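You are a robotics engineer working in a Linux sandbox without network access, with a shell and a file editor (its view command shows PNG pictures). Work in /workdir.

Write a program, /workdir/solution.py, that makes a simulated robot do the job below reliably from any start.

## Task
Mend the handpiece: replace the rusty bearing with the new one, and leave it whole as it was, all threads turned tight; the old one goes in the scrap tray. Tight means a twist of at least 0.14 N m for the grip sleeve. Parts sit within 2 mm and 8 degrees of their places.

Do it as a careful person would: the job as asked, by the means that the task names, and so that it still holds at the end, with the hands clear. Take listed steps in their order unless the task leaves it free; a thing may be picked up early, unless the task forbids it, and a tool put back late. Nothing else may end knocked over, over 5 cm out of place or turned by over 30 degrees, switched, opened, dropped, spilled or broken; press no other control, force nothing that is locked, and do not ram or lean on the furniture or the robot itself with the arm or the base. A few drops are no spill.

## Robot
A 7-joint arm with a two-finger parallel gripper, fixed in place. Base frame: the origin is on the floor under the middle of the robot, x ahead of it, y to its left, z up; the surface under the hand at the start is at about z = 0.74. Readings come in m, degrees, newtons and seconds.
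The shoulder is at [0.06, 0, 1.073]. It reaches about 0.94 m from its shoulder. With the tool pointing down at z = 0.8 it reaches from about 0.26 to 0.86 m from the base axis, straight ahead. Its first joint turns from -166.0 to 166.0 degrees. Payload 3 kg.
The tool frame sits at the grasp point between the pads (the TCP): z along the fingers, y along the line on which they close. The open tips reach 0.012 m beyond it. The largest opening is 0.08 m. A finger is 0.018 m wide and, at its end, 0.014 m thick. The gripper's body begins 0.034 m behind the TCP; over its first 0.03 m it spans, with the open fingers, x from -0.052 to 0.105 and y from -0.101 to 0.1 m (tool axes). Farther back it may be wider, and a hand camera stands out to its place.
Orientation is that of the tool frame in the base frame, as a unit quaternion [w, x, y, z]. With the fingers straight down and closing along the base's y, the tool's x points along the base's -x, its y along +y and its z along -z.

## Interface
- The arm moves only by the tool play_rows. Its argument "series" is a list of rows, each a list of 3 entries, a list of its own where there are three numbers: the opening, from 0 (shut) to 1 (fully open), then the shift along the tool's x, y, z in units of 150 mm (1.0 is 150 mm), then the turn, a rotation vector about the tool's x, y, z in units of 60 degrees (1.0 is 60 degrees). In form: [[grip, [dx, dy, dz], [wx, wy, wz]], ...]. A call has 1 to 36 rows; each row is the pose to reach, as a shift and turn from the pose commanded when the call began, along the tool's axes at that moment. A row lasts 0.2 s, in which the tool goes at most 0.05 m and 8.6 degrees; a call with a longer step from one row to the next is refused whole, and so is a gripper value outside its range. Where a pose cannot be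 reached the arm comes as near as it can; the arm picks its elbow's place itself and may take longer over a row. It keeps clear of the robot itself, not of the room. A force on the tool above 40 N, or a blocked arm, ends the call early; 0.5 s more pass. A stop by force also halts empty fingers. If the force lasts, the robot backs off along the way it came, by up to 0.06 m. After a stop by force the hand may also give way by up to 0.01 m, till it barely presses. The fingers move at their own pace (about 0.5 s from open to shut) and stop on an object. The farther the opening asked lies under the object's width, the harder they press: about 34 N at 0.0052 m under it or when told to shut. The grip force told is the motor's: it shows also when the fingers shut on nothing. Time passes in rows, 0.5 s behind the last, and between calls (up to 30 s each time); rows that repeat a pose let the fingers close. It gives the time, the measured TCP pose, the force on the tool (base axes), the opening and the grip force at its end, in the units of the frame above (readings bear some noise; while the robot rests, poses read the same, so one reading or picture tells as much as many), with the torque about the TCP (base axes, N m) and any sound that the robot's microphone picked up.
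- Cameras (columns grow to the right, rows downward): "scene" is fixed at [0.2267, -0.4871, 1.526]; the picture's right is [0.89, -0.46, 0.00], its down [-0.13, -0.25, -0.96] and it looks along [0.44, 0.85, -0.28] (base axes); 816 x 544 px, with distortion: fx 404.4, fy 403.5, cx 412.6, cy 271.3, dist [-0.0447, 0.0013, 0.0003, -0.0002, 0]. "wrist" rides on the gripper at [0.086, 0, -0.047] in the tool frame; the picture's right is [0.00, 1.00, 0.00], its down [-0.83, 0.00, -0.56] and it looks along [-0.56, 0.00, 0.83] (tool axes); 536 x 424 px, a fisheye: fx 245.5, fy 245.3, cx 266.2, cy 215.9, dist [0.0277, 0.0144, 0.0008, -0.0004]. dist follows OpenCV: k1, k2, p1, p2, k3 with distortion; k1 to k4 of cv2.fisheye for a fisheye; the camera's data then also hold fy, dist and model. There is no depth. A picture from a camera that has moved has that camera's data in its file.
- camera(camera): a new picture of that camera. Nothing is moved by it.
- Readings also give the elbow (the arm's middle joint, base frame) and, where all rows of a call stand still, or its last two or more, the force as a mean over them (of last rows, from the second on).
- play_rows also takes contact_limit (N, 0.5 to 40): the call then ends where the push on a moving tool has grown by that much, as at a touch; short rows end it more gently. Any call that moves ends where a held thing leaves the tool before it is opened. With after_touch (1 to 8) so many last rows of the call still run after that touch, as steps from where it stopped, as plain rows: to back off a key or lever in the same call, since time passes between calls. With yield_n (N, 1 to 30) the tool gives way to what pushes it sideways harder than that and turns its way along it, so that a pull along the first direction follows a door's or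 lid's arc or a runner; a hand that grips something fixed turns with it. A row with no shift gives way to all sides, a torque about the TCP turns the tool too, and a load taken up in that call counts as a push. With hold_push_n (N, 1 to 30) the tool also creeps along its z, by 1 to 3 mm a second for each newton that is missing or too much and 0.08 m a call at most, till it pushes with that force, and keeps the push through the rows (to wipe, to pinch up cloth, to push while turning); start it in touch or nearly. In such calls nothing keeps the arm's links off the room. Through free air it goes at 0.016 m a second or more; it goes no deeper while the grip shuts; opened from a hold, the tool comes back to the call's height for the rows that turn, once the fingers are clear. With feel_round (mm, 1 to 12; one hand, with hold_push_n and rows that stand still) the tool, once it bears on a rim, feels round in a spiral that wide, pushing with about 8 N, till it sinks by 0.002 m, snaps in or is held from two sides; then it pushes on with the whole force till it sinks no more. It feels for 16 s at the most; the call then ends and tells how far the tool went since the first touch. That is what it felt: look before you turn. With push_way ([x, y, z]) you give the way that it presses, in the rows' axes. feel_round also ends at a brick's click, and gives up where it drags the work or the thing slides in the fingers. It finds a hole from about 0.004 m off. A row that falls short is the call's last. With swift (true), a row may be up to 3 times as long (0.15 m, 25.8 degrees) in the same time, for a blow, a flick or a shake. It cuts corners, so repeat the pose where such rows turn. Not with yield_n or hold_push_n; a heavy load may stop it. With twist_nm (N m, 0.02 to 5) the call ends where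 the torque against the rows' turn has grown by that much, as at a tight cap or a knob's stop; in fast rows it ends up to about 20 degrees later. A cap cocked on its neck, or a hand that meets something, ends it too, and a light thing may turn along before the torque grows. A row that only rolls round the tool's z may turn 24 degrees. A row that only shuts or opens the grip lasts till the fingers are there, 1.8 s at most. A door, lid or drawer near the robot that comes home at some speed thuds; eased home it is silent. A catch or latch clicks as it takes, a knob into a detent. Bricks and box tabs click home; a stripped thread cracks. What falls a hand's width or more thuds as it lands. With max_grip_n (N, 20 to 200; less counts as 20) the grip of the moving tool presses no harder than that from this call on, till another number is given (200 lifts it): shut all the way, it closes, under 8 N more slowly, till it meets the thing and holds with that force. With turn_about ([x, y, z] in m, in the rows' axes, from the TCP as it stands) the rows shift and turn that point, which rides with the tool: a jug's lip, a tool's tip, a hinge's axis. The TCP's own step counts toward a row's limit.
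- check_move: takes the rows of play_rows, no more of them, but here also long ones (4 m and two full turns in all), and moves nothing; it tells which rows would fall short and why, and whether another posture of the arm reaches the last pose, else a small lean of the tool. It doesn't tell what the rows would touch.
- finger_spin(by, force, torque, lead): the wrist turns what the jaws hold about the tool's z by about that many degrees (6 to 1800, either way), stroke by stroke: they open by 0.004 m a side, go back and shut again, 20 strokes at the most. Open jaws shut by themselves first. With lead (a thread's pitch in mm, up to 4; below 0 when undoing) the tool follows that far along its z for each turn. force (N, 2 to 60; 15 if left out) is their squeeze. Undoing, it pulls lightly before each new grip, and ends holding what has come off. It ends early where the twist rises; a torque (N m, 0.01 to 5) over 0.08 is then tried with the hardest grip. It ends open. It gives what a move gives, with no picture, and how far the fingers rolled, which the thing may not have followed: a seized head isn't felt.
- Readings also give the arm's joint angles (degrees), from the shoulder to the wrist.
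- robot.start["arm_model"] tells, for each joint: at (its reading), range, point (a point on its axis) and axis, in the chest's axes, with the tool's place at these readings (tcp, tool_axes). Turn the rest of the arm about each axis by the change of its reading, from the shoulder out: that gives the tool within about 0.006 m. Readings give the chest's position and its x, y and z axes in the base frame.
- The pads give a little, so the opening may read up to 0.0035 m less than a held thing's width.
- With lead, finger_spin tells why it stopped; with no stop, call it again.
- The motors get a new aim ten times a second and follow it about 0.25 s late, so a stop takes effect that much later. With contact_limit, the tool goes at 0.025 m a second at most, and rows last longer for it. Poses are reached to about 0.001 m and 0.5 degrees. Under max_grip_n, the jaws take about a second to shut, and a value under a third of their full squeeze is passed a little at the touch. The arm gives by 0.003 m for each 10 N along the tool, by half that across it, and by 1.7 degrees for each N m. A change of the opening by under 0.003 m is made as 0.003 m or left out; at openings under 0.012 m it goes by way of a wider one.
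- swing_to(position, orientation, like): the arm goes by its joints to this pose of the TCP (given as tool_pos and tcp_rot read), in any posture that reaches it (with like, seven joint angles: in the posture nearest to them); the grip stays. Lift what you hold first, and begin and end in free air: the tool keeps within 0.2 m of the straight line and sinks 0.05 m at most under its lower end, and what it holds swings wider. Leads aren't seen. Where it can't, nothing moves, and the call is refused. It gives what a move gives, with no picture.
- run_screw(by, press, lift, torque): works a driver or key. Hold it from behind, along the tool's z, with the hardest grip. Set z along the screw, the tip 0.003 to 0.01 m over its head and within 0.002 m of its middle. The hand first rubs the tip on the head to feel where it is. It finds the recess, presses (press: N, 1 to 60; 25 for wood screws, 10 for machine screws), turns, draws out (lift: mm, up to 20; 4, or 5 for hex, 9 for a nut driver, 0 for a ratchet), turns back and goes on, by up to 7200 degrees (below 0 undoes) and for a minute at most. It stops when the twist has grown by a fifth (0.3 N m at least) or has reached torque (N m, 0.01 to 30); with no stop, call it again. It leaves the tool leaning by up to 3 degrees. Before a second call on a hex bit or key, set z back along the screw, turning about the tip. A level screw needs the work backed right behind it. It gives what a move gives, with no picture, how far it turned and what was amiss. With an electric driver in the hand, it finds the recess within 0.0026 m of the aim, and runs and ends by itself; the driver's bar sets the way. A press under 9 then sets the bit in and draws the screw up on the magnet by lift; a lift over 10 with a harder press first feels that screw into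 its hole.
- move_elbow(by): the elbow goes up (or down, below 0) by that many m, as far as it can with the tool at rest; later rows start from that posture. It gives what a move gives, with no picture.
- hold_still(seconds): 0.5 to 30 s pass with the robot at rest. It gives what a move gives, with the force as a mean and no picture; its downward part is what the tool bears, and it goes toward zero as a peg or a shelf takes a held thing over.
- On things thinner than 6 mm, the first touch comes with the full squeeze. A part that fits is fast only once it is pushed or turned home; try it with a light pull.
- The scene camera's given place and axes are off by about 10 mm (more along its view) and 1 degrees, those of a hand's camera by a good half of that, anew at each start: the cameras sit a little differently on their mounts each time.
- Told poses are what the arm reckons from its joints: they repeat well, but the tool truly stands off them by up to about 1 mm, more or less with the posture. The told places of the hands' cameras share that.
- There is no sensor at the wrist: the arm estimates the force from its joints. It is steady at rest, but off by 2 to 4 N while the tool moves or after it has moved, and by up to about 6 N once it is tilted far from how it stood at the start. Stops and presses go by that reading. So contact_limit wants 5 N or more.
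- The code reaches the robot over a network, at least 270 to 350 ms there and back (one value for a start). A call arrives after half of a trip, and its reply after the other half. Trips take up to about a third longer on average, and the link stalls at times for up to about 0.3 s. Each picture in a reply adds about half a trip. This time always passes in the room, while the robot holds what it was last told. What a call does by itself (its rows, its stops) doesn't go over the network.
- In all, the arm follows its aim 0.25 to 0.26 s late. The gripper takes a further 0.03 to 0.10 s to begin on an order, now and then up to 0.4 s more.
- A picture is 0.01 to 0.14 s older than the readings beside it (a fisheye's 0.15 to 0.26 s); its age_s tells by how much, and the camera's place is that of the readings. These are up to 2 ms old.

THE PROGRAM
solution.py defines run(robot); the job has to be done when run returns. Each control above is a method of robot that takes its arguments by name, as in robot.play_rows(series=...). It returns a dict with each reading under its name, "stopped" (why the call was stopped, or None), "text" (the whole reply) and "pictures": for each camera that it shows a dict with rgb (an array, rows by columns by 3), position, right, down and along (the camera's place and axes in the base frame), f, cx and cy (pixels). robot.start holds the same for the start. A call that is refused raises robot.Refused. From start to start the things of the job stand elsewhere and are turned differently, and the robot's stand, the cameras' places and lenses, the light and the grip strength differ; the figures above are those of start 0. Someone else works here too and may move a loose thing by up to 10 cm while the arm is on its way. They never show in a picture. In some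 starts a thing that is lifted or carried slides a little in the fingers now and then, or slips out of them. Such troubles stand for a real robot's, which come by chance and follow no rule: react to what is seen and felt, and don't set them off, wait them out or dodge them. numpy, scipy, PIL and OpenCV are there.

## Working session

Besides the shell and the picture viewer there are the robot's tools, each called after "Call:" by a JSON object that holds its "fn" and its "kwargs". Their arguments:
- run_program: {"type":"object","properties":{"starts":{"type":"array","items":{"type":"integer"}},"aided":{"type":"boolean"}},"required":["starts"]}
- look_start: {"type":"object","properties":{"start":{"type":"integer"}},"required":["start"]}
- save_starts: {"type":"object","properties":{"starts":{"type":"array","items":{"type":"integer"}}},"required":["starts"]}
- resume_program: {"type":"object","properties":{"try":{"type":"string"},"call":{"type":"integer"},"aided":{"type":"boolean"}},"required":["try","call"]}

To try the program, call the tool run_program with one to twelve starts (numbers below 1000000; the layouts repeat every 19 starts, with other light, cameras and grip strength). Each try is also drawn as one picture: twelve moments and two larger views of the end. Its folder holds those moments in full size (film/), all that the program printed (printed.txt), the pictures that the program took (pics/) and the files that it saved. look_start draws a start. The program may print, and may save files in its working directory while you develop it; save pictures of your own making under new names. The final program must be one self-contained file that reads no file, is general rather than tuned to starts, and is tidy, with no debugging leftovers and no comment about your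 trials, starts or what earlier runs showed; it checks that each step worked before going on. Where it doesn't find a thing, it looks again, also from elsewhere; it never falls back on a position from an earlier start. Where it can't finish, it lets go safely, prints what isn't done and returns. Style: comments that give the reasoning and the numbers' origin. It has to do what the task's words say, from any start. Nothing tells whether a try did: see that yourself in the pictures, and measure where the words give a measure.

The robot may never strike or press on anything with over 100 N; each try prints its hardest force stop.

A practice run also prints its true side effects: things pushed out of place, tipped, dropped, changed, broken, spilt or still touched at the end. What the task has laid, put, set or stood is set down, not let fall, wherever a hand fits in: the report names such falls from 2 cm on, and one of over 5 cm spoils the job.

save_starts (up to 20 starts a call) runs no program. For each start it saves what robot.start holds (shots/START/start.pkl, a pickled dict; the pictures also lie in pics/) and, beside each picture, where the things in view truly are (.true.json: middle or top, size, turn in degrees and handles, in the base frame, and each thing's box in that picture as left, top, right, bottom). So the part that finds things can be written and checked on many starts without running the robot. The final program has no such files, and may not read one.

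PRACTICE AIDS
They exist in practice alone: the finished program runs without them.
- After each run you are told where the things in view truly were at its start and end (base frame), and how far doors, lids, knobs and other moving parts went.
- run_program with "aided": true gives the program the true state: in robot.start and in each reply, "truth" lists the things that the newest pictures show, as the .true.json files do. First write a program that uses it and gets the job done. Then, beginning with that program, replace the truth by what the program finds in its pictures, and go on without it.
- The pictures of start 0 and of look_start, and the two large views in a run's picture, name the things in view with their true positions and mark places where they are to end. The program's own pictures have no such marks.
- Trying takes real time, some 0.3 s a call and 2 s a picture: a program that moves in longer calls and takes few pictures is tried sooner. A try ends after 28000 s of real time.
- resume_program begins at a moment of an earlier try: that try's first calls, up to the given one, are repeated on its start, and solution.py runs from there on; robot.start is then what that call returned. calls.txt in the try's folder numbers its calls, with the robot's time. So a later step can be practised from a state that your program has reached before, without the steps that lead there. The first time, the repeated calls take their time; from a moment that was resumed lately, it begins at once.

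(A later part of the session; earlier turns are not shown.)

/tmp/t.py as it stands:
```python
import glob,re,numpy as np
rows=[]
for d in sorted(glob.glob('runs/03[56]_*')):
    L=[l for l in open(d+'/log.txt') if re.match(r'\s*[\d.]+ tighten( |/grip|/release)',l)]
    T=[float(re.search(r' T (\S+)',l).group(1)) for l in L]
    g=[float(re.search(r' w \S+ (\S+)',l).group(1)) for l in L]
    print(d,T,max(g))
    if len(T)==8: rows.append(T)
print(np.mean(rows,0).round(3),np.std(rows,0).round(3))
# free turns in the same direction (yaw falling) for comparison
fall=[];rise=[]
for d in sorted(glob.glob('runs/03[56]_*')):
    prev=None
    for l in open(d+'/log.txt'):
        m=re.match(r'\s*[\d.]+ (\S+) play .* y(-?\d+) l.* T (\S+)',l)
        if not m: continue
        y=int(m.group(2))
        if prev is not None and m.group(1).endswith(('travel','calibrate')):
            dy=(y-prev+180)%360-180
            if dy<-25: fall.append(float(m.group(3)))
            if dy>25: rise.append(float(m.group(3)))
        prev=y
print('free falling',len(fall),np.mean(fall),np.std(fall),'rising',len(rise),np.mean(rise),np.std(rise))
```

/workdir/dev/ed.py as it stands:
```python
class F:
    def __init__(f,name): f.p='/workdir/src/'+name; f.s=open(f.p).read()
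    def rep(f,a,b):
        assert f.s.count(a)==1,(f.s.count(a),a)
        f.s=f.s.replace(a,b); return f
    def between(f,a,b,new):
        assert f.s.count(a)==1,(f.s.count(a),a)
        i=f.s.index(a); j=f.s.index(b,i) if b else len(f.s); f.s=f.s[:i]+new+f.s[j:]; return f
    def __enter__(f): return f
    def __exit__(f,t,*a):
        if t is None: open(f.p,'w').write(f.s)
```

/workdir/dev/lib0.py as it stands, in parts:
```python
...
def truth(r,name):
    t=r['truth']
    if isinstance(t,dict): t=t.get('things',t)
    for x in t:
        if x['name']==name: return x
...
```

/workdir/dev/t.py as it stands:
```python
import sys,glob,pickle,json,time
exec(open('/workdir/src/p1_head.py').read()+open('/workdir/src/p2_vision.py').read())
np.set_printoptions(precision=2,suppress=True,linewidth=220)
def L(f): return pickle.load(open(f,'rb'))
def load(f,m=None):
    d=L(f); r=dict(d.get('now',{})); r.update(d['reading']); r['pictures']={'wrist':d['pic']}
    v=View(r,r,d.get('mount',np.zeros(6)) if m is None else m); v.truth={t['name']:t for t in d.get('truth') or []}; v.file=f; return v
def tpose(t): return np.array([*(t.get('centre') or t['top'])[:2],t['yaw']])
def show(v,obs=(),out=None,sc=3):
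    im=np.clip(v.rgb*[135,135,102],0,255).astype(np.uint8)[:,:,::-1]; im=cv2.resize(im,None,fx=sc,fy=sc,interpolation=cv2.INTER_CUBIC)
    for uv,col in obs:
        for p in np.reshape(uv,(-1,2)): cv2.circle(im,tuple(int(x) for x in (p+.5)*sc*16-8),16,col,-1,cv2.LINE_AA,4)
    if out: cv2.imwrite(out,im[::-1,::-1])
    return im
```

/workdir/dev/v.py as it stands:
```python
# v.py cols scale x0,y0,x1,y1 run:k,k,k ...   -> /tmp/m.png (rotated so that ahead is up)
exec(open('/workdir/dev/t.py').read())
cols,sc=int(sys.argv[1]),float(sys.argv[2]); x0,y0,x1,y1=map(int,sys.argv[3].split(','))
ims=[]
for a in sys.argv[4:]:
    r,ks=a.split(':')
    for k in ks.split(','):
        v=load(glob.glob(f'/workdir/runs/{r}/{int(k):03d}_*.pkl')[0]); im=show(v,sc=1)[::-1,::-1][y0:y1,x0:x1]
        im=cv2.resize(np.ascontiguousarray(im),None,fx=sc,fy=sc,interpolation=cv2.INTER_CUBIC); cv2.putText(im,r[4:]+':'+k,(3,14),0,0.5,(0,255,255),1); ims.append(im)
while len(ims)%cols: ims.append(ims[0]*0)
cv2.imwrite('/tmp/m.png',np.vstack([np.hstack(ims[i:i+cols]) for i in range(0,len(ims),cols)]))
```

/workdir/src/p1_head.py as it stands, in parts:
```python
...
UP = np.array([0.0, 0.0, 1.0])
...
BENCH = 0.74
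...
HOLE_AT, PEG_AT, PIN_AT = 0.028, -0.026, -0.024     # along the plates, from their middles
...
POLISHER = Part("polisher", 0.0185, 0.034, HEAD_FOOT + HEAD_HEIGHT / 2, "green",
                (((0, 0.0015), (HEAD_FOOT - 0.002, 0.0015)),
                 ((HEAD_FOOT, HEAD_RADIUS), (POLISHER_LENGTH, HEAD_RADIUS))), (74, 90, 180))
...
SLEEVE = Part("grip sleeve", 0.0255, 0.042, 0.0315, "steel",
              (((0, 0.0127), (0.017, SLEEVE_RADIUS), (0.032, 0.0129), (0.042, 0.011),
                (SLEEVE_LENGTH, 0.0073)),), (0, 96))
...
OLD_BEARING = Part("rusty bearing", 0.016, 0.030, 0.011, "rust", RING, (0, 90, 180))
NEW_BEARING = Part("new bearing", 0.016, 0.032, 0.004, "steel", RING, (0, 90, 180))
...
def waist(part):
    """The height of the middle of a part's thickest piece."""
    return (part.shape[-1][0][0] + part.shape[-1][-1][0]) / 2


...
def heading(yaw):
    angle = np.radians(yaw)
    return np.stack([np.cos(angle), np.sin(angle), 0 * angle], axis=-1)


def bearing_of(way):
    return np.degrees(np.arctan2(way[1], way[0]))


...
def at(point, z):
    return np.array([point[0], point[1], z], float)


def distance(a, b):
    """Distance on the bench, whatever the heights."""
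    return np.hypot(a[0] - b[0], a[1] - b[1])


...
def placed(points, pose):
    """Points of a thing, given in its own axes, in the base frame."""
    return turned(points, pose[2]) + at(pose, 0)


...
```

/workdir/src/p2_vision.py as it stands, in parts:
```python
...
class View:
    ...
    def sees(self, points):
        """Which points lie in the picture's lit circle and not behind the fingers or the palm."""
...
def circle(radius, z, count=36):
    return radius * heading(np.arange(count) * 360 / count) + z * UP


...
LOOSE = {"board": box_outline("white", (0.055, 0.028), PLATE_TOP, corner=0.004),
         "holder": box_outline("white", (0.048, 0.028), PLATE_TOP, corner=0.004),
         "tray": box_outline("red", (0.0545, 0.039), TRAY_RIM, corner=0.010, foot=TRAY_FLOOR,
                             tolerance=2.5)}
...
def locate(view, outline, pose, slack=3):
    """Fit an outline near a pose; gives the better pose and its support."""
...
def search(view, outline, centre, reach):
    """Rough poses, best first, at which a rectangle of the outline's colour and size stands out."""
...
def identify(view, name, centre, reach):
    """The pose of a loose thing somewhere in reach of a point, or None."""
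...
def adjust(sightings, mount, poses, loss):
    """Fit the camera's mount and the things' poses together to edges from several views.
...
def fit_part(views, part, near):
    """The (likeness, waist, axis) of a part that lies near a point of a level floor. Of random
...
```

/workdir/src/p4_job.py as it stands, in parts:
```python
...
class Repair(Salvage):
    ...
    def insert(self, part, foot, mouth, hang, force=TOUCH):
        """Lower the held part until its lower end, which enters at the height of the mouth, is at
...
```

```bash
cd /workdir; python3 dev/v.py 3 1.0 0,0,536,424 039_start4:$(ls runs/039_start4 | grep inspect | cut -c1-3 | head -9 | tr '\n' ',' | sed 's/,$//'); grep -vE "> (track|stance)" runs/039_start4/log.txt | awk '$1+0>270 && $1+0<345 || /pic 0(2[6-9]|3)/' | sed 's/ play / /; s/, /,/g; s/  */ /g' | cut -c1-150
```

```text
 pic 026_rescue-find-revisit 
 pic 027_rescue-find-revisit 
 pic 028_rescue-find-inspect 
 pic 029_rescue-find-inspect 
 pic 030_rescue-find-inspect 
 275.6 rescue/seize/travel [0.3383,0.6965,0.9397] y-195 l0 F [0.7,-1.4,-1.4] T -0.3 w 0.0799 0.1 J3 30 
 280.1 rescue/seize/travel [0.3381,0.7114,0.9403] y23 l0 F [-1.8,0.0,-1.0] T -0.02 w 0.074 0.0 J3 7 
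 282.7 rescue/seize/travel [0.3376,0.7172,0.94] y-31 l0 F [-0.1,-0.3,-0.5] T -0.17 w 0.074 0.0 J3 -2 
 290.8 take/rescue/seize [0.3366,0.7174,0.7978] y-31 l0 F [-0.9,0.0,-1.3] T 0.11 w 0.074 0.0 J3 -1 8 
 293.9 take/rescue/seize [0.3369,0.7174,0.7582] y-31 l0 F [0.2,0.5,0.1] T -0.02 w 0.074 0.0 J3 -1 8 
 295.8 seize/grip/try_grip [0.3313,0.7211,0.7609] y-31 l0 F [-0.8,0.2,-1.4] T -0.21 w 0.0 31.6 J3 -1 row 2: the held thing left the tool; the commande
 297.1 bring/let_go [0.3317,0.7206,0.7602] y-31 l1 F [-0.1,0.6,-0.7] T -0.24 w 0.03 0.0 J3 -1 
 299.8 whereabouts/over_home/travel [0.3324,0.72,0.9398] y-31 l1 F [0.4,-0.1,-0.2] T -0.33 w 0.03 0.0 J3 -1 
 303.0 whereabouts/over_home/travel [0.3947,0.6786,0.9394] y45 l0 F [0.0,-0.7,-1.8] T -0.17 w 0.0421 0.1 J3 11 
 pic 031_bring-whereabouts 
 306.2 _ap2/approach/travel [0.22,0.777,0.9398] y35 l8 F [0.8,-0.3,-0.6] T 0.03 w 0.0421 0.0 J3 8 
 pic 032_whereabouts-_ap2-approach 
 310.6 _ap2/approach/travel [0.2632,0.8108,0.9402] y85 l16 F [1.7,0.8,-1.4] T -0.08 w 0.0421 0.1 J3 20 
 pic 033_whereabouts-_ap2-approach 
 313.1 whereabouts/_ap2/approach [0.2615,0.8119,0.8265] y85 l16 F [-0.4,0.6,-2.4] T -0.13 w 0.0421 0.1 J3 18 
 pic 034_whereabouts-_ap2-approach 
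 316.6 find/revisit/travel [0.2623,0.8115,1.0384] y85 l16 F [1.6,1.0,-0.4] T -0.14 w 0.0421 0.0 J3 20 
 318.9 find/revisit/travel [0.3672,0.6639,1.038] y40 l0 F [-1.4,0.0,-0.5] T -0.15 w 0.0799 0.0 J3 12 
 pic 035_rescue-find-revisit 
 322.6 find/revisit/travel [0.3936,0.6842,0.9687] y-259 l0 F [-0.2,0.2,-0.5] T -0.02 w 0.0799 0.1 J3 20 
 pic 036_rescue-find-revisit 
 327.2 find/revisit/travel [0.3936,0.684,0.9695] y-9 l0 F [-2.6,0.1,-0.2] T -0.16 w 0.0799 0.1 J3 3 
 pic 037_rescue-find-revisit 
 330.3 find/revisit/travel [0.45,0.5855,0.9594] y36 l0 F [0.9,0.1,0.4] T -0.2 w 0.0799 0.0 J3 10 
 pic 038_rescue-find-revisit 
 333.3 find/revisit/travel [0.2982,0.7318,0.9606] y61 l0 F [-0.9,0.0,0.7] T -0.1 w 0.0799 0.2 J3 16 
 pic 039_rescue-find-revisit 
 335.8 find/revisit/travel [0.3933,0.6835,0.9448] y46 l0 F [0.1,0.0,-1.4] T -0.15 w 0.0799 0.2 J3 12 
```

View /tmp/m.png

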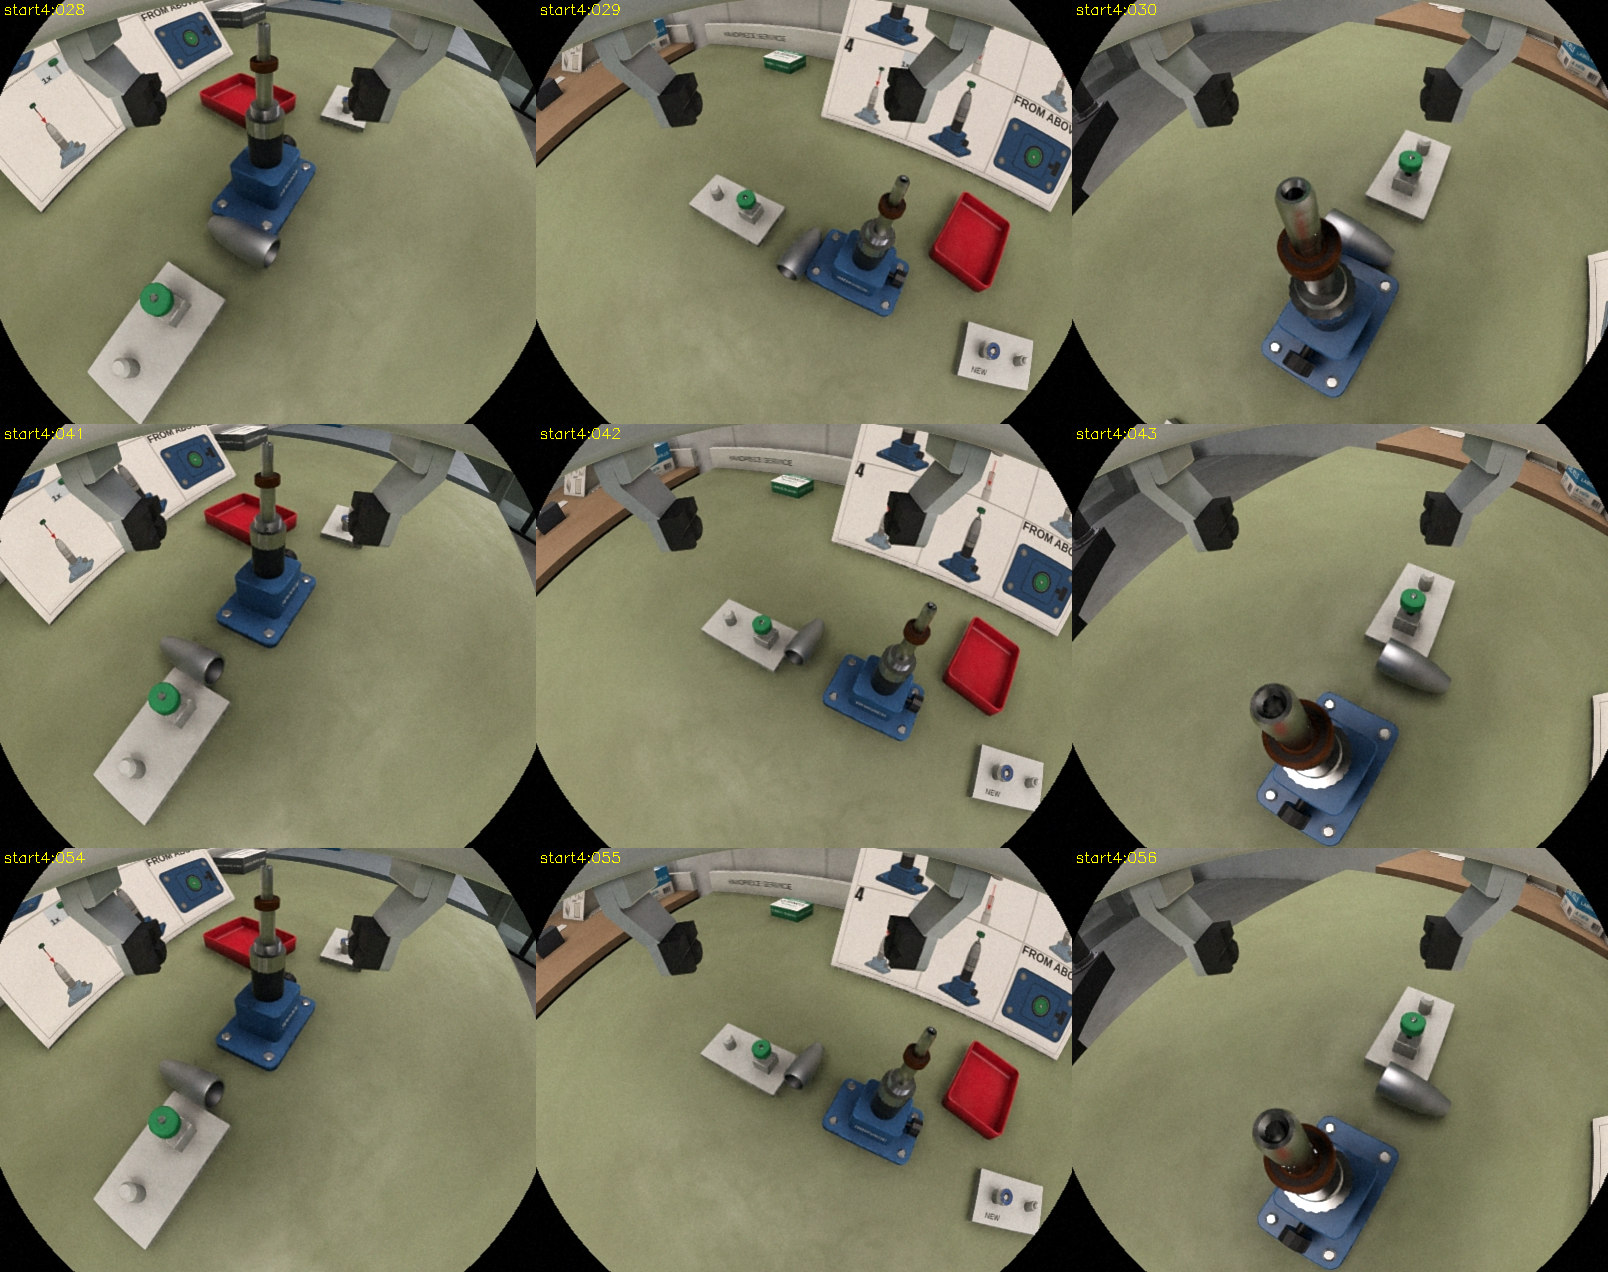

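```bash
cd /workdir; for d in runs/0*; do [ -f $d/printed.txt ] || continue; n=$(grep -cE "slipped out|left the tool" $d/printed.txt); t=$(grep -c "TEST DROP" $d/printed.txt); s=$([ -f $d/log.txt ] && grep -E "sleeve_sag|head_sag" $d/log.txt | awk '{if($NF>0.0025) printf "%.1f ", $NF*1000}'); echo "${d#runs/} slips=$n test=$t slides: $s"; done | grep -E "^0(14|16|19|2[0-9]|3[0-9])" | awk '$2!="slips=0" || NF>4'; cat /tmp/bash_jobs.1000/530ed0bb3a77/stdout
```

```text
020_start1 slips=2 test=0 slides: 
031_start0 slips=2 test=4 slides: 
031_start7 slips=1 test=4 slides: 
032_start1 slips=1 test=4 slides: 
034_start9 slips=2 test=4 slides: 
035_start303 slips=0 test=0 slides: 5.8 
035_start305 slips=0 test=0 slides: 2.6 2.6 
039_start1 slips=1 test=0 slides: 
039_start13 slips=1 test=0 slides: 
039_start4 slips=2 test=0 slides: 
039_start7 slips=1 test=0 slides: 
2
```

```bash
cd /workdir; ps aux | grep e10 | head; cat dev/stray.py | head -50; cat dev/e9.py | head -50
```

```text
agent    10461  0.0  0.0   4320  2652 ?        S    01:53   0:00 grep e10
from scipy.optimize import minimize
COLOURS["steel"] = lambda r, g, b: (b > 1.1 * g) & (r > 0.8 * g) & (r < 1.25 * g)
COLOURS["rust"] = lambda r, g, b: (r > 1.25 * g) & (b < 1.05 * g) & (r > 0.15) & (r < 0.85)
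def unit(v):
    return v / (np.linalg.norm(v, axis=-1, keepdims=True) + 1e-12)

def drum(heights, radii):
    """The contour of a turned shape as rows of (height, radius, angle round its axis)."""
    levels = np.linspace(heights[0], heights[-1], int((heights[-1] - heights[0]) / 0.004) + 2)
    rows = [(h, np.interp(h, heights, radii), angle) for h in levels for angle in (90, 270)]
    for h, radius, end in ((heights[0], radii[0], 180), (heights[-1], radii[-1], 0)):
        rows += [(h, radius, end + angle) for angle in np.linspace(-70, 70, int(radius / 0.0015))]
    return np.array(rows)

SH = {'polisher': (np.vstack([drum((0, 0.025), (0.0015, 0.0015))[:-1], drum((0.0275, POLISHER_LENGTH), (HEAD_RADIUS,) * 2)]), 'green', 0.031, POLISHER_LENGTH),
      'sleeve': (drum((0, 0.017, 0.032, 0.042, 0.057), (0.0127, 0.0135, 0.0129, 0.011, 0.0073)), 'steel', 0.026, SLEEVE_LENGTH),
      'rusty': (drum((0, BEARING_HEIGHT), (BEARING_RADIUS,) * 2), 'rust', 0.00325, BEARING_HEIGHT),
      'new': (drum((0, BEARING_HEIGHT), (BEARING_RADIUS,) * 2), 'steel', 0.00325, BEARING_HEIGHT)}


def contrast(a, b):
    """How unlike two colours are, from 0 to 1. Hue counts most, as shadows change only brightness."""
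    ratio = np.log((a + 0.05) / (b + 0.05))
    light = ratio.mean(axis=-1, keepdims=True)
    return np.tanh((abs(light[..., 0]) / 0.6 + abs(ratio - light).sum(axis=-1) / 0.25) ** 2)


REST={'green':(90,73.6,180,0),'steel':(96,0),'flat':(0,90)}
def likeness(views, shape, poses, gap):
    contour, colour, middle, length = shape
    centre, axis = poses[..., None, :3], unit(poses[..., None, 3:])
    height, radius, angle = contour.T[:, :, None]
    sin, cos = np.sin(np.radians(angle)), np.cos(np.radians(angle))
    spine = centre + (height - middle) * axis
    total = 0
    for old, view in views:
        sight = unit(view.eye - centre)
        side = unit(np.cross(sight, axis))
        facing = np.sum(sight * axis, axis=-1, keepdims=True)
        rim = np.cross(side, axis) * np.where(facing < 0, -1, 1)
        points = spine + radius * (sin * side + cos * rim)
        normal = unit((abs(facing) + 0.1) * sin * side + cos * np.cross(side, sight))
        places = points - np.minimum(gap, radius) * normal, points + gap * normal
        inner, outer = (view.colours(p) for p in places)
        painted = [COLOURS[colour](*np.moveaxis(c, -1, 0)) for c in (inner, outer)]
        new_inner, new_outer = (contrast(c, old.colours(p), 2) ** 2 * (1 if colour == 'steel' else m) for c, p, m in zip((inner, outer), places, painted))
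        edge = new_inner * (contrast(inner, outer, 1.5) + 1 - new_outer) / 2
        if colour == 'green':
            other = view.colours(2 * spine - places[1])
            ridge = np.minimum(contrast(inner, outer, 3), contrast(inner, other, 3)) * ~painted[0]
def run(robot):
    a=Arm(robot)
    H=np.array([0.359,0.571,0]); Z=np.array([0,0,1.])
    a.go(H+0.853*Z,down(100),hold=2)
    a.go(grip=0,max_grip_n=200,hold=3); a.last=robot.hold_still(seconds=1); print(0,a.last['ft_torque'],a.last['gripper_force'])
    for k in range(1,30):
        a.go(R=down(100-2*k),turn=1,hold=2); t=a.last['ft_torque']; a.last=robot.hold_still(seconds=1)
        R=qrot(a.last['tcp_rot'])
        print(2*k,round(np.degrees(np.arctan2(-R[1,0],-R[0,0])),1),t,a.last['ft_torque'],a.last['ft_force'],truth(robot.camera(camera='wrist'),'grip sleeve')['yaw'] if k%3==0 else '',[l for l in a.last['text'].split('\n') if 'sound' in l or 'heard' in l])
    print(a.last['text'])
```

```bash
cd /workdir; cat > dev/e11.py <<'EOF'
exec(open('/workdir/dev/t.py').read())
import os
out=[]
for run in sorted(glob.glob('/workdir/runs/0[23]*')):
    seen=[]
    for f in sorted(glob.glob(run+'/*.pkl')):
        if not any(w in f for w in('revisit','lookouts','inspect')): continue
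        d=L(f)
        if not d.get('truth') or d.get('home') is None or len(d.get('poses',{}))<3: continue
        for t in d['truth']:
            n=t['name']
            if not any(w in n for w in('polisher','sleeve','bearing')) or 'holder' in n or 'centre' not in t: continue
            c=np.array(t['centre']); P=d['poses']
            if c[2]>0.80: continue
            if 'polisher' in n and distance(c,placed([HOLE_AT,0,0],P['board']))<0.004 and t['tilt']<20: continue
            if 'sleeve' in n and distance(c,placed([PEG_AT,0,0],P['board']))<0.004 and t['tilt']<20: continue
            if 'new' in n and distance(c,placed([PIN_AT,0,0],P['holder']))<0.004 and c[2]>0.76: continue
            if any(m==n and distance(c,e)<0.01 for m,e in seen): continue
            first=not any(m==n for m,e in seen)
            seen.append((n,c)); out.append(dict(f=f,t=t,home=d['home'],poses=P,card=d['card'],first=first))
pickle.dump(out,open('/tmp/land.pkl','wb')); print(len(out),sum(o['first'] for o in out)); print(out[0]['t'],out[-1]['t'])
EOF
python3 dev/e11.py
```

```text
111 83
{'name': 'new bearing', 'centre': [0.274, 0.754, 0.743], 'size': [0.017, 0.017, 0.006], 'yaw': 60.0, 'tilt': 180, 'foot_top_z': [0.74, 0.746]} {'name': 'rusty bearing', 'centre': [0.635, -0.17, 0.747], 'size': [0.017, 0.017, 0.006], 'yaw': -110.0, 'tilt': 0, 'foot_top_z': [0.744, 0.75]}
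```

```bash
cd /workdir; cat > /tmp/a.py <<'EOF'
import pickle,numpy as np
np.set_printoptions(precision=2,suppress=True,linewidth=200)
R=pickle.load(open('/tmp/ident.pkl','rb'))
for name in('board','holder','tray'):
    rr=[r for r in R if r[1]==name]
    C=np.array([c for r in rr for c in r[4]]); good=C[:,0]<0.004; bad=C[:,0]>0.004
    print(name,len(rr),'good',good.sum(),'share pct',np.percentile(C[good,1],[1,5,10,25,50]),'ring',np.percentile(C[good,4],[1,5,10,25,50]),'margin',np.percentile(C[good,1]-C[good,2],[1,5,10,25]),np.percentile(C[good,1]-C[good,3],[1,5,10,25]))
    B=[(c,r[0]) for r in rr for c in r[4] if c[0]>0.004 and c[1]>0.55]; B.sort(key=lambda x:-x[0][1])
    print(' bad>0.55',len(B))
    for c,f in B[:22]: print('  ',np.array(c[:7]),f[14:45])
EOF
python3 /tmp/a.py
```

```text
board 1011 good 889 share pct [0.5  0.67 0.71 0.79 0.91] ring [0.45 0.71 0.78 0.84 0.96] margin [0.08 0.27 0.46 0.68] [-0.01  0.09  0.18  0.25]
 bad>0.55 206
   [0.32 1.   0.1  1.   1.   0.55 0.09] 035_start304/001_survey-calibra
   [0.36 1.   0.   1.   1.   0.52 0.14] 035_start305/001_survey-calibra
   [0.35 1.   0.   1.   1.   0.5  0.13] 036_start312/001_survey-calibra
   [0.33 1.   0.   1.   1.   0.65 0.09] 036_start313/001_survey-calibra
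   [0.3  1.   0.   1.   1.   0.61 0.07] 036_start318/001_survey-calibra
   [0.32 1.   0.04 1.   1.   0.51 0.09] 039_start0/001_survey-calibrate
   [0.29 1.   0.07 1.   1.   0.52 0.12] 039_start10/023_scrap-_ap2-appr
   [0.34 1.   0.   1.   0.98 0.71 0.22] 039_start2/023_scrap-_ap2-appro
   [0.23 1.   0.   1.   1.   0.5  0.08] 039_start7/031_scrap-_ap2-appro
   [0.33 1.   0.21 1.   1.   0.52 0.11] 039_start9/001_survey-calibrate
   [0.26 0.97 0.   0.92 0.66 0.63 0.23] 039_start13/027_scrap-_ap2-appr
   [0.23 0.96 0.   1.   1.   0.49 0.08] 039_start7/033_scrap-_ap2-appro
   [0.34 0.96 0.   1.   1.   0.76 0.21] 035_start306/017_bring-scrap-ap
   [0.3  0.96 0.   1.   1.   0.74 0.08] 036_start316/001_survey-calibra
   [0.27 0.94 0.07 1.   1.   0.56 0.03] 035_start301/018_bring-scrap-ap
   [0.21 0.93 1.   1.   1.   0.57 0.32] 036_start264/025_take-pick_up-a
   [0.21 0.88 0.14 0.88 0.39 0.67 0.18] 035_start302/032_take-pick_up-a
   [0.27 0.88 0.13 1.   0.95 0.59 0.04] 036_start225/018_bring-scrap-ap
   [0.31 0.88 0.   1.   1.   0.54 0.08] 036_start246/001_survey-calibra
   [0.33 0.88 0.12 1.   1.   0.52 0.03] 039_start9/024_scrap-_ap2-appro
   [0.21 0.87 0.21 0.87 0.3  0.63 0.2 ] 036_start264/032_take-pick_up-a
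   [0.26 0.85 0.   0.89 0.62 0.73 0.22] 036_start317/018_bring-scrap-ap
holder 1011 good 772 share pct [0.45 0.68 0.79 0.89 1.  ] ring [0.39 0.49 0.59 0.74 0.9 ] margin [0.06 0.21 0.32 0.5 ] [0.   0.06 0.14 0.32]
 bad>0.55 200
   [0.3  0.89 0.   0.9  0.58 0.82 0.17] 039_start10/009_park-_ap2-appro
   [0.37 0.89 0.   0.88 0.6  0.8  0.16] 039_start5/009_park-_ap2-approa
   [0.24 0.88 0.   0.83 0.97 0.63 0.3 ] 035_start300/020_take-pick_up-a
   [0.27 0.88 0.78 0.78 0.   0.49 0.49] 035_start305/014_bring-park-app
   [0.32 0.88 0.11 0.76 0.59 0.79 0.16] 039_start0/009_park-_ap2-approa
   [0.36 0.88 0.   0.94 0.58 0.8  0.16] 039_start1/009_park-_ap2-approa
   [0.35 0.88 0.07 1.   1.   0.68 0.1 ] 039_start5/002_survey-calibrate
   [0.35 0.88 0.   0.94 0.58 0.79 0.16] 039_start6/009_park-_ap2-approa
   [0.33 0.88 0.   0.92 0.58 0.8  0.17] 039_start9/009_park-_ap2-approa
   [0.34 0.84 0.   0.84 0.91 0.59 0.15] 035_start310/017_bring-scrap-ap
   [0.3  0.83 0.07 0.82 1.   0.57 0.26] 039_start0/028_pick_up-_ap2-app
   [0.27 0.82 0.07 1.   0.98 0.72 0.09] 036_start225/002_survey-calibra
   [0.27 0.82 0.07 1.   0.98 0.72 0.09] 036_start225/002_survey-calibra
   [0.3  0.81 0.29 0.83 0.96 0.61 0.26] 035_start304/020_take-pick_up-a
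   [0.35 0.79 0.88 0.89 0.92 0.78 0.4 ] 039_start5/028_pick_up-_ap2-app
   [0.3  0.79 0.79 0.79 0.7  0.5  0.36] 035_start311/022_bring-take-pic
   [0.32 0.79 0.21 0.79 0.74 0.57 0.34] 036_start313/017_bring-scrap-ap
   [0.34 0.79 0.7  0.7  1.   0.39 0.3 ] 039_start2/024_scrap-_ap2-appro
   [0.3  0.78 0.07 1.   0.96 0.74 0.1 ] 035_start304/002_survey-calibra
   [0.34 0.78 0.14 1.   0.98 0.74 0.1 ] 035_start307/002_survey-calibra
   [0.23 0.78 0.   1.   0.98 0.74 0.1 ] 035_start311/002_survey-calibra
   [0.29 0.78 0.   1.   0.98 0.74 0.09] 036_start318/002_survey-calibra
tray 1011 good 608 share pct [0.3  0.59 0.67 0.8  0.95] ring [0.29 0.36 0.4  0.5  0.52] margin [0.3  0.59 0.67 0.8 ] [0.3  0.59 0.67 0.8 ]
 bad>0.55 62
   [0.01 1.   0.   0.   0.55 0.67 0.46] 035_start305/013_bring-park-app
   [0.01 1.   0.   0.   0.55 0.67 0.46] 035_start305/013_bring-park-app
   [0.   1.   0.   0.   0.54 0.73 0.33] 035_start309/009_bring-park-app
   [0.   1.   0.   0.   0.55 0.73 0.33] 035_start309/012_bring-park-app
   [0.01 1.   0.   0.   0.56 0.67 0.38] 035_start309/017_bring-park-app
   [0.   1.   0.   0.   0.55 0.68 0.38] 035_start309/029_take-pick_up-a
   [0.   1.   0.   0.   0.55 0.7  0.33] 036_start328/009_bring-park-app
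   [0.   1.   0.   0.   0.57 0.65 0.38] 036_start328/014_bring-park-app
   [0.   1.   0.   0.   0.55 0.71 0.33] 036_start328/032_take-pick_up-a
   [0.   1.   0.   0.   0.55 0.98 0.34] 039_start5/009_park-_ap2-approa
   [0.   1.   0.   0.   0.55 0.98 0.34] 039_start5/009_park-_ap2-approa
   [0.   1.   0.   0.   0.6  0.64 0.32] 039_start5/012_park-_ap2-approa
   [0.   1.   0.   0.   0.65 0.5  0.43] 039_start5/034_pick_up-_ap2-app
   [0.02 0.95 0.   0.   0.13 0.49 0.44] 039_start3/036_pick_up-_ap2-app
   [0.02 0.95 0.   0.   0.13 0.49 0.44] 039_start3/036_pick_up-_ap2-app
   [0.   0.94 0.   0.   0.65 0.75 0.31] 035_start300/031_take-pick_up-a
   [0.03 0.89 0.   0.   0.25 0.49 0.42] 035_start305/008_bring-park-app
   [0.01 0.86 0.   0.   0.67 0.7  0.44] 039_start10/033_pick_up-_ap2-ap
   [0.01 0.86 0.   0.   0.62 0.68 0.44] 039_start10/034_pick_up-_ap2-ap
   [0.01 0.85 0.   0.   0.51 0.53 0.42] 036_start312/025_take-pick_up-a
   [0.02 0.85 0.   0.   0.71 0.65 0.46] 036_start318/026_take-pick_up-a
   [0.02 0.85 0.   0.   0.7  0.52 0.47] 036_start313/025_take-pick_up-a
```

```bash
cd /workdir; cat > /tmp/a.py <<'EOF'
import pickle,numpy as np,collections,itertools
np.set_printoptions(precision=2,suppress=True,linewidth=200)
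R=pickle.load(open('/tmp/ident.pkl','rb'))
def ev(rule,verbose=False,names=('board','holder')):
    res=[]
    for name in names:
        fp=[];tp=0;sv=collections.defaultdict(list);near=[0,0];miss=[]
        for f,n,vis,ts,C in R:
            if n!=name: continue
            ok=[c for c in C if rule(c)]; b=max(ok,key=lambda c:c[1]-c[3],default=None)
            state=0 if b is None else 1 if b[0]<(0.004 if name!='tray' else 0.01) else -1
            if state<0: fp.append((np.array(b[:7]),f[14:50]))
            tp+=state==1
            if 'survey' in f: sv[f.split('/')[3]].append(state)
            g=[c for c in C if c[0]<0.004]
            if vis>0.95 and g and g[0][6]<0.15 and 'survey' not in f:
                near[state==1]+=1
                if state!=1: miss.append((np.array(g[0][:7]),f[14:50]))
        res.append(f'{name}: tp {tp} fp {len(fp)} survey none {sum(1 not in s for s in sv.values())} survey fp {sum(-1 in s for s in sv.values())} near miss {near[0]}/{sum(near)}')
        if verbose:
            for x in fp[:12]: print('fp',*x)
            for x in miss[:12]: print('miss',*x)
    return res
print('old',ev(lambda c:c[1]>0.6 and c[1]>c[2]+0.1))
for sh,mg,ring,vis,dist in itertools.product((0.6,0.7),(0.0,0.1),(0.0,0.5),(0,0.85),(0.3,1)):
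    print(sh,mg,ring,vis,dist,ev(lambda c:c[1]>sh and c[1]>c[3]+mg and c[4]>ring and c[5]>vis and c[6]<dist))
for sh,vis,dist in itertools.product((0.6,0.7),(0,0.6,0.85),(0.3,1)):
    print(sh,vis,dist,ev(lambda c:c[1]>sh and c[5]>vis and c[6]<dist,names=('tray',)))
EOF
python3 /tmp/a.py
```

```text
old ['board: tp 854 fp 30 survey none 0 survey fp 0 near miss 10/411', 'holder: tp 721 fp 19 survey none 0 survey fp 0 near miss 1/114']
0.6 0.0 0.0 0 0.3 ['board: tp 799 fp 0 survey none 0 survey fp 0 near miss 10/411', 'holder: tp 510 fp 8 survey none 0 survey fp 0 near miss 1/114']
0.6 0.0 0.0 0 1 ['board: tp 845 fp 1 survey none 0 survey fp 0 near miss 10/411', 'holder: tp 713 fp 7 survey none 0 survey fp 0 near miss 1/114']
0.6 0.0 0.0 0.85 0.3 ['board: tp 736 fp 0 survey none 0 survey fp 0 near miss 10/411', 'holder: tp 458 fp 0 survey none 0 survey fp 0 near miss 1/114']
0.6 0.0 0.0 0.85 1 ['board: tp 772 fp 0 survey none 0 survey fp 0 near miss 10/411', 'holder: tp 648 fp 0 survey none 0 survey fp 0 near miss 1/114']
0.6 0.0 0.5 0 0.3 ['board: tp 798 fp 0 survey none 0 survey fp 0 near miss 10/411', 'holder: tp 507 fp 8 survey none 0 survey fp 0 near miss 1/114']
0.6 0.0 0.5 0 1 ['board: tp 840 fp 1 survey none 0 survey fp 0 near miss 10/411', 'holder: tp 678 fp 6 survey none 0 survey fp 0 near miss 1/114']
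0.6 0.0 0.5 0.85 0.3 ['board: tp 736 fp 0 survey none 0 survey fp 0 near miss 10/411', 'holder: tp 457 fp 0 survey none 0 survey fp 0 near miss 1/114']
0.6 0.0 0.5 0.85 1 ['board: tp 768 fp 0 survey none 0 survey fp 0 near miss 10/411', 'holder: tp 616 fp 0 survey none 0 survey fp 0 near miss 1/114']
0.6 0.1 0.0 0 0.3 ['board: tp 786 fp 0 survey none 0 survey fp 0 near miss 10/411', 'holder: tp 494 fp 3 survey none 0 survey fp 0 near miss 1/114']
0.6 0.1 0.0 0 1 ['board: tp 827 fp 1 survey none 0 survey fp 0 near miss 10/411', 'holder: tp 689 fp 4 survey none 0 survey fp 0 near miss 1/114']
0.6 0.1 0.0 0.85 0.3 ['board: tp 729 fp 0 survey none 0 survey fp 0 near miss 10/411', 'holder: tp 454 fp 0 survey none 0 survey fp 0 near miss 1/114']
0.6 0.1 0.0 0.85 1 ['board: tp 763 fp 0 survey none 0 survey fp 0 near miss 10/411', 'holder: tp 638 fp 0 survey none 0 survey fp 0 near miss 1/114']
0.6 0.1 0.5 0 0.3 ['board: tp 785 fp 0 survey none 0 survey fp 0 near miss 10/411', 'holder: tp 493 fp 3 survey none 0 survey fp 0 near miss 1/114']
0.6 0.1 0.5 0 1 ['board: tp 822 fp 1 survey none 0 survey fp 0 near miss 10/411', 'holder: tp 657 fp 3 survey none 0 survey fp 0 near miss 1/114']
0.6 0.1 0.5 0.85 0.3 ['board: tp 729 fp 0 survey none 0 survey fp 0 near miss 10/411', 'holder: tp 453 fp 0 survey none 0 survey fp 0 near miss 1/114']
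0.6 0.1 0.5 0.85 1 ['board: tp 759 fp 0 survey none 0 survey fp 0 near miss 10/411', 'holder: tp 607 fp 0 survey none 0 survey fp 0 near miss 1/114']
0.7 0.0 0.0 0 0.3 ['board: tp 779 fp 0 survey none 0 survey fp 0 near miss 11/411', 'holder: tp 501 fp 4 survey none 0 survey fp 0 near miss 1/114']
0.7 0.0 0.0 0 1 ['board: tp 819 fp 0 survey none 0 survey fp 0 near miss 11/411', 'holder: tp 690 fp 2 survey none 0 survey fp 0 near miss 1/114']
0.7 0.0 0.0 0.85 0.3 ['board: tp 727 fp 0 survey none 0 survey fp 0 near miss 11/411', 'holder: tp 452 fp 0 survey none 0 survey fp 0 near miss 1/114']
0.7 0.0 0.0 0.85 1 ['board: tp 757 fp 0 survey none 0 survey fp 0 near miss 11/411', 'holder: tp 628 fp 0 survey none 0 survey fp 0 near miss 1/114']
0.7 0.0 0.5 0 0.3 ['board: tp 778 fp 0 survey none 0 survey fp 0 near miss 11/411', 'holder: tp 498 fp 4 survey none 0 survey fp 0 near miss 1/114']
0.7 0.0 0.5 0 1 ['board: tp 818 fp 0 survey none 0 survey fp 0 near miss 11/411', 'holder: tp 665 fp 2 survey none 0 survey fp 0 near miss 1/114']
0.7 0.0 0.5 0.85 0.3 ['board: tp 727 fp 0 survey none 0 survey fp 0 near miss 11/411', 'holder: tp 451 fp 0 survey none 0 survey fp 0 near miss 1/114']
0.7 0.0 0.5 0.85 1 ['board: tp 757 fp 0 survey none 0 survey fp 0 near miss 11/411', 'holder: tp 606 fp 0 survey none 0 survey fp 0 near miss 1/114']
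0.7 0.1 0.0 0 0.3 ['board: tp 766 fp 0 survey none 0 survey fp 0 near miss 11/411', 'holder: tp 487 fp 1 survey none 0 survey fp 0 near miss 1/114']
0.7 0.1 0.0 0 1 ['board: tp 801 fp 0 survey none 0 survey fp 0 near miss 11/411', 'holder: tp 669 fp 0 survey none 0 survey fp 0 near miss 1/114']
0.7 0.1 0.0 0.85 0.3 ['board: tp 720 fp 0 survey none 0 survey fp 0 near miss 11/411', 'holder: tp 448 fp 0 survey none 0 survey fp 0 near miss 1/114']
0.7 0.1 0.0 0.85 1 ['board: tp 748 fp 0 survey none 0 survey fp 0 near miss 11/411', 'holder: tp 619 fp 0 survey none 0 survey fp 0 near miss 1/114']
0.7 0.1 0.5 0 0.3 ['board: tp 765 fp 0 survey none 0 survey fp 0 near miss 11/411', 'holder: tp 486 fp 1 survey none 0 survey fp 0 near miss 1/114']
0.7 0.1 0.5 0 1 ['board: tp 800 fp 0 survey none 0 survey fp 0 near miss 11/411', 'holder: tp 646 fp 0 survey none 0 survey fp 0 near miss 1/114']
0.7 0.1 0.5 0.85 0.3 ['board: tp 720 fp 0 survey none 0 survey fp 0 near miss 11/411', 'holder: tp 447 fp 0 survey none 0 survey fp 0 near miss 1/114']
0.7 0.1 0.5 0.85 1 ['board: tp 748 fp 0 survey none 0 survey fp 0 near miss 11/411', 'holder: tp 597 fp 0 survey none 0 survey fp 0 near miss 1/114']
0.6 0 0.3 ['tray: tp 456 fp 7 survey none 0 survey fp 0 near miss 0/67']
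0.6 0 1 ['tray: tp 575 fp 23 survey none 0 survey fp 0 near miss 0/67']
0.6 0.6 0.3 ['tray: tp 447 fp 1 survey none 0 survey fp 0 near miss 0/67']
0.6 0.6 1 ['tray: tp 557 fp 3 survey none 0 survey fp 0 near miss 0/67']
0.6 0.85 0.3 ['tray: tp 385 fp 0 survey none 0 survey fp 0 near miss 0/67']
0.6 0.85 1 ['tray: tp 461 fp 0 survey none 0 survey fp 0 near miss 0/67']
0.7 0 0.3 ['tray: tp 429 fp 3 survey none 0 survey fp 0 near miss 0/67']
0.7 0 1 ['tray: tp 529 fp 15 survey none 0 survey fp 0 near miss 0/67']
0.7 0.6 0.3 ['tray: tp 420 fp 0 survey none 0 survey fp 0 near miss 0/67']
0.7 0.6 1 ['tray: tp 513 fp 1 survey none 0 survey fp 0 near miss 0/67']
0.7 0.85 0.3 ['tray: tp 361 fp 0 survey none 0 survey fp 0 near miss 0/67']
0.7 0.85 1 ['tray: tp 422 fp 0 survey none 0 survey fp 0 near miss 0/67']
```

```bash
cd /workdir; cat > /tmp/e.py <<'EOF'
import sys; sys.path.insert(0,'dev')
from ed import F
with F('p2_vision.py') as f:
    f.between('def identify(view, name, centre, reach):','def adjust(','''def identify(view, name, centre, reach):
    """The pose of a loose thing that is in full view somewhere in reach of a point, or None."""
    outline, fits = LOOSE[name], []
    # Board and holder differ only by 14 mm in length. So each must fit better than the other does,
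    # be that centred on it or flush with either end.
    rival = {"board": "holder", "holder": "board"}.get(name)
    for rough in search(view, outline, centre, reach):
        pose, share = locate(view, outline, rough, slack=5)
        if share > 0.6 and view.sees(placed(outline.points, pose)).mean() > 0.85:
            if rival:
                share -= max(locate(view, LOOSE[rival], pose + shift * heading(pose[2]), 0)[1]
                             for shift in (-0.007, 0, 0.007))
            fits.append((share, *pose))
    return np.array(max(fits)[1:]) if fits and max(fits)[0] > 0.1 else None


''')
EOF
python3 /tmp/e.py
cat > dev/e12.py <<'EOF'
exec(open('/workdir/dev/t.py').read())
import os
land=pickle.load(open('/tmp/land.pkl','rb'))
def part_of(n): return POLISHER if 'polisher' in n else SLEEVE if 'sleeve' in n else NEW_BEARING if 'new' in n else OLD_BEARING
for o in land:
    t=o['t']; part=part_of(t['name']); c=np.array(t['centre']); o['part']=part.name
    if c[2]<0.73: o['axis']=None; continue
    if t['tilt']<15 or t['tilt']>165:
        o['axis']=UP*(1 if t['tilt']<90 else -1); o['waist']=c+o['axis']*(waist(part)-part.shape[-1][-1][0]/2); continue
    fs=sorted(glob.glob(os.path.dirname(o['f'])+'/*.pkl')); i=fs.index(o['f']); views=[]
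    for f in fs[i:i+12]:
        v=load(f); u=v.truth.get(t['name'])
        if u and 'centre' in u and distance(u['centre'],c)<0.003 and v.sees(c+circle(0.02,0)).all(): views.append(v)
    views=sorted(views,key=lambda v:np.linalg.norm(v.eye-c))[:4]
    if not views: o['axis']=None; continue
    s,w,a=fit_part(views,part,at(c,t['foot_top_z'][0] if t['foot_top_z'][0]>0.7435 else BENCH)); o['axis'],o['waist']=a,w
    print(part.name,round(s,2),np.round((w-c)*1e3),t['tilt'],round(np.degrees(np.arccos(a[2]))),t['yaw'],round(bearing_of(a)),flush=True)
pickle.dump(land,open('/workdir/dev/land.pkl','wb'))
EOF
time python3 dev/e12.py
```

```text
grip sleeve 0.38 [2. 1. 0.] 96 100 55.0 46
polisher 0.42 [-17.   3.  -6.] 72 87 -139.0 -46
grip sleeve 0.25 [4. 1. 0.] 94 96 3.0 98
polisher 0.5 [-7. -2.  6.] 51 74 41.0 -102
rusty bearing 0.45 [ 2.  0. -3.] 90 90 -150.0 -59
new bearing 0.39 [-0. -0.  0.] 90 90 -85.0 177
grip sleeve 0.32 [1. 0. 0.] 96 96 -13.0 96
polisher 0.65 [13. -1. -0.] 90 91 88.0 -2
grip sleeve 0.25 [-1. -0.  0.] 96 96 -2.0 85
new bearing 0.32 [ 1. -0.  1.] 90 89 -156.0 151
grip sleeve 0.23 [-13.  12.  -1.] 88 96 -137.0 -35
polisher 0.4 [-11.   8.  -4.] 90 73 -121.0 118
grip sleeve 0.25 [ 8.  0. -2.] 87 96 174.0 82
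polisher 0.43 [ 0. 11. -9.] 90 171 -142.0 80
grip sleeve 0.27 [ 5.  7. -5.] 112 96 3.0 -99
polisher 0.53 [14.  4. -0.] 90 87 -166.0 13
rusty bearing 0.8 [2. 1. 0.] 90 90 53.0 146
grip sleeve 0.22 [-5. 10.  0.] 96 96 45.0 134
polisher 0.33 [ 6. -9. -0.] 90 90 -145.0 159
rusty bearing 0.78 [-1. -0.  0.] 90 90 -27.0 -117
new bearing 0.35 [ 4. -3.  1.] 90 91 82.0 -124
grip sleeve 0.32 [ 2. -1.  0.] 96 94 149.0 -119
polisher 0.5 [-12.   7.  -0.] 90 90 -121.0 148
grip sleeve 0.26 [ 4. -0. -3.] 83 96 -132.0 127
grip sleeve 0.3 [ 4. -2.  0.] 96 96 -91.0 24
new bearing 0.29 [ 3.  1. -4.] 90 178 -76.0 -176
grip sleeve 0.29 [-0. -3.  0.] 96 96 89.0 7
grip sleeve 0.26 [ 2. -1.  0.] 96 96 -69.0 -148
grip sleeve 0.29 [-4.  1.  0.] 96 96 29.0 -159
new bearing 0.27 [ 5. -1.  1.] 90 89 -14.0 69
grip sleeve 0.31 [1. 4. 0.] 96 96 -54.0 47
grip sleeve 0.23 [7. 4. 0.] 96 96 -30.0 60
grip sleeve 0.26 [-0. -1. -1.] 96 96 97.0 1
polisher 0.5 [ 2. -8. -4.] 95 158 -168.0 6
grip sleeve 0.29 [1. 0. 0.] 96 96 -115.0 178
grip sleeve 0.25 [-4.  1.  0.] 96 96 -44.0 -133
polisher 0.58 [14.  3. -1.] 90 90 -77.0 12
polisher 0.51 [  8. -12.  -0.] 90 87 -148.0 -54
grip sleeve 0.32 [ 2. -2.  0.] 96 93 -97.0 165
polisher 0.59 [-13.   2.   4.] 72 74 -97.0 -178
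polisher 0.5 [12.  2.  4.] 72 73 76.0 -5
polisher 0.54 [10. -8. -0.] 90 93 48.0 -42
polisher 0.69 [-9. 11.  5.] 72 74 -143.0 124
polisher 0.41 [11. -2.  4.] 72 74 86.0 -5
grip sleeve 0.34 [-0.  1.  0.] 96 96 28.0 128
grip sleeve 0.34 [-2.  0.  0.] 96 99 140.0 59
grip sleeve 0.25 [  6.   6. -14.] 56 96 98.0 -56
grip sleeve 0.33 [ 0. -0. -1.] 96 96 127.0 -136
polisher 0.77 [-12.   2.   1.] 90 88 -95.0 175
polisher 0.68 [-7. 11.  1.] 90 92 -140.0 131
polisher 0.44 [14. -0. -0.] 90 90 85.0 -1
grip sleeve 0.29 [0. 1. 0.] 96 96 -102.0 148
grip sleeve 0.29 [ 1.  1. -0.] 96 96 144.0 49
grip sleeve 0.31 [-0.  3. -0.] 96 96 -158.0 85
polisher 0.64 [-8. 10.  0.] 90 90 -145.0 125
polisher 0.73 [-13.   1.   1.] 90 88 -95.0 176
grip sleeve 0.29 [ 1.  1. -0.] 96 96 123.0 32
grip sleeve 0.28 [ 0.  0. -0.] 96 97 166.0 77
grip sleeve 0.38 [1. 1. 0.] 96 96 130.0 41
grip sleeve 0.31 [-1.  2.  0.] 96 98 126.0 44
grip sleeve 0.32 [ 0.  2. -4.] 109 96 -135.0 -88
grip sleeve 0.32 [-1. -0.  0.] 96 96 -44.0 3
real	0m59.011s
user	0m54.356s
sys	0m2.800s
```

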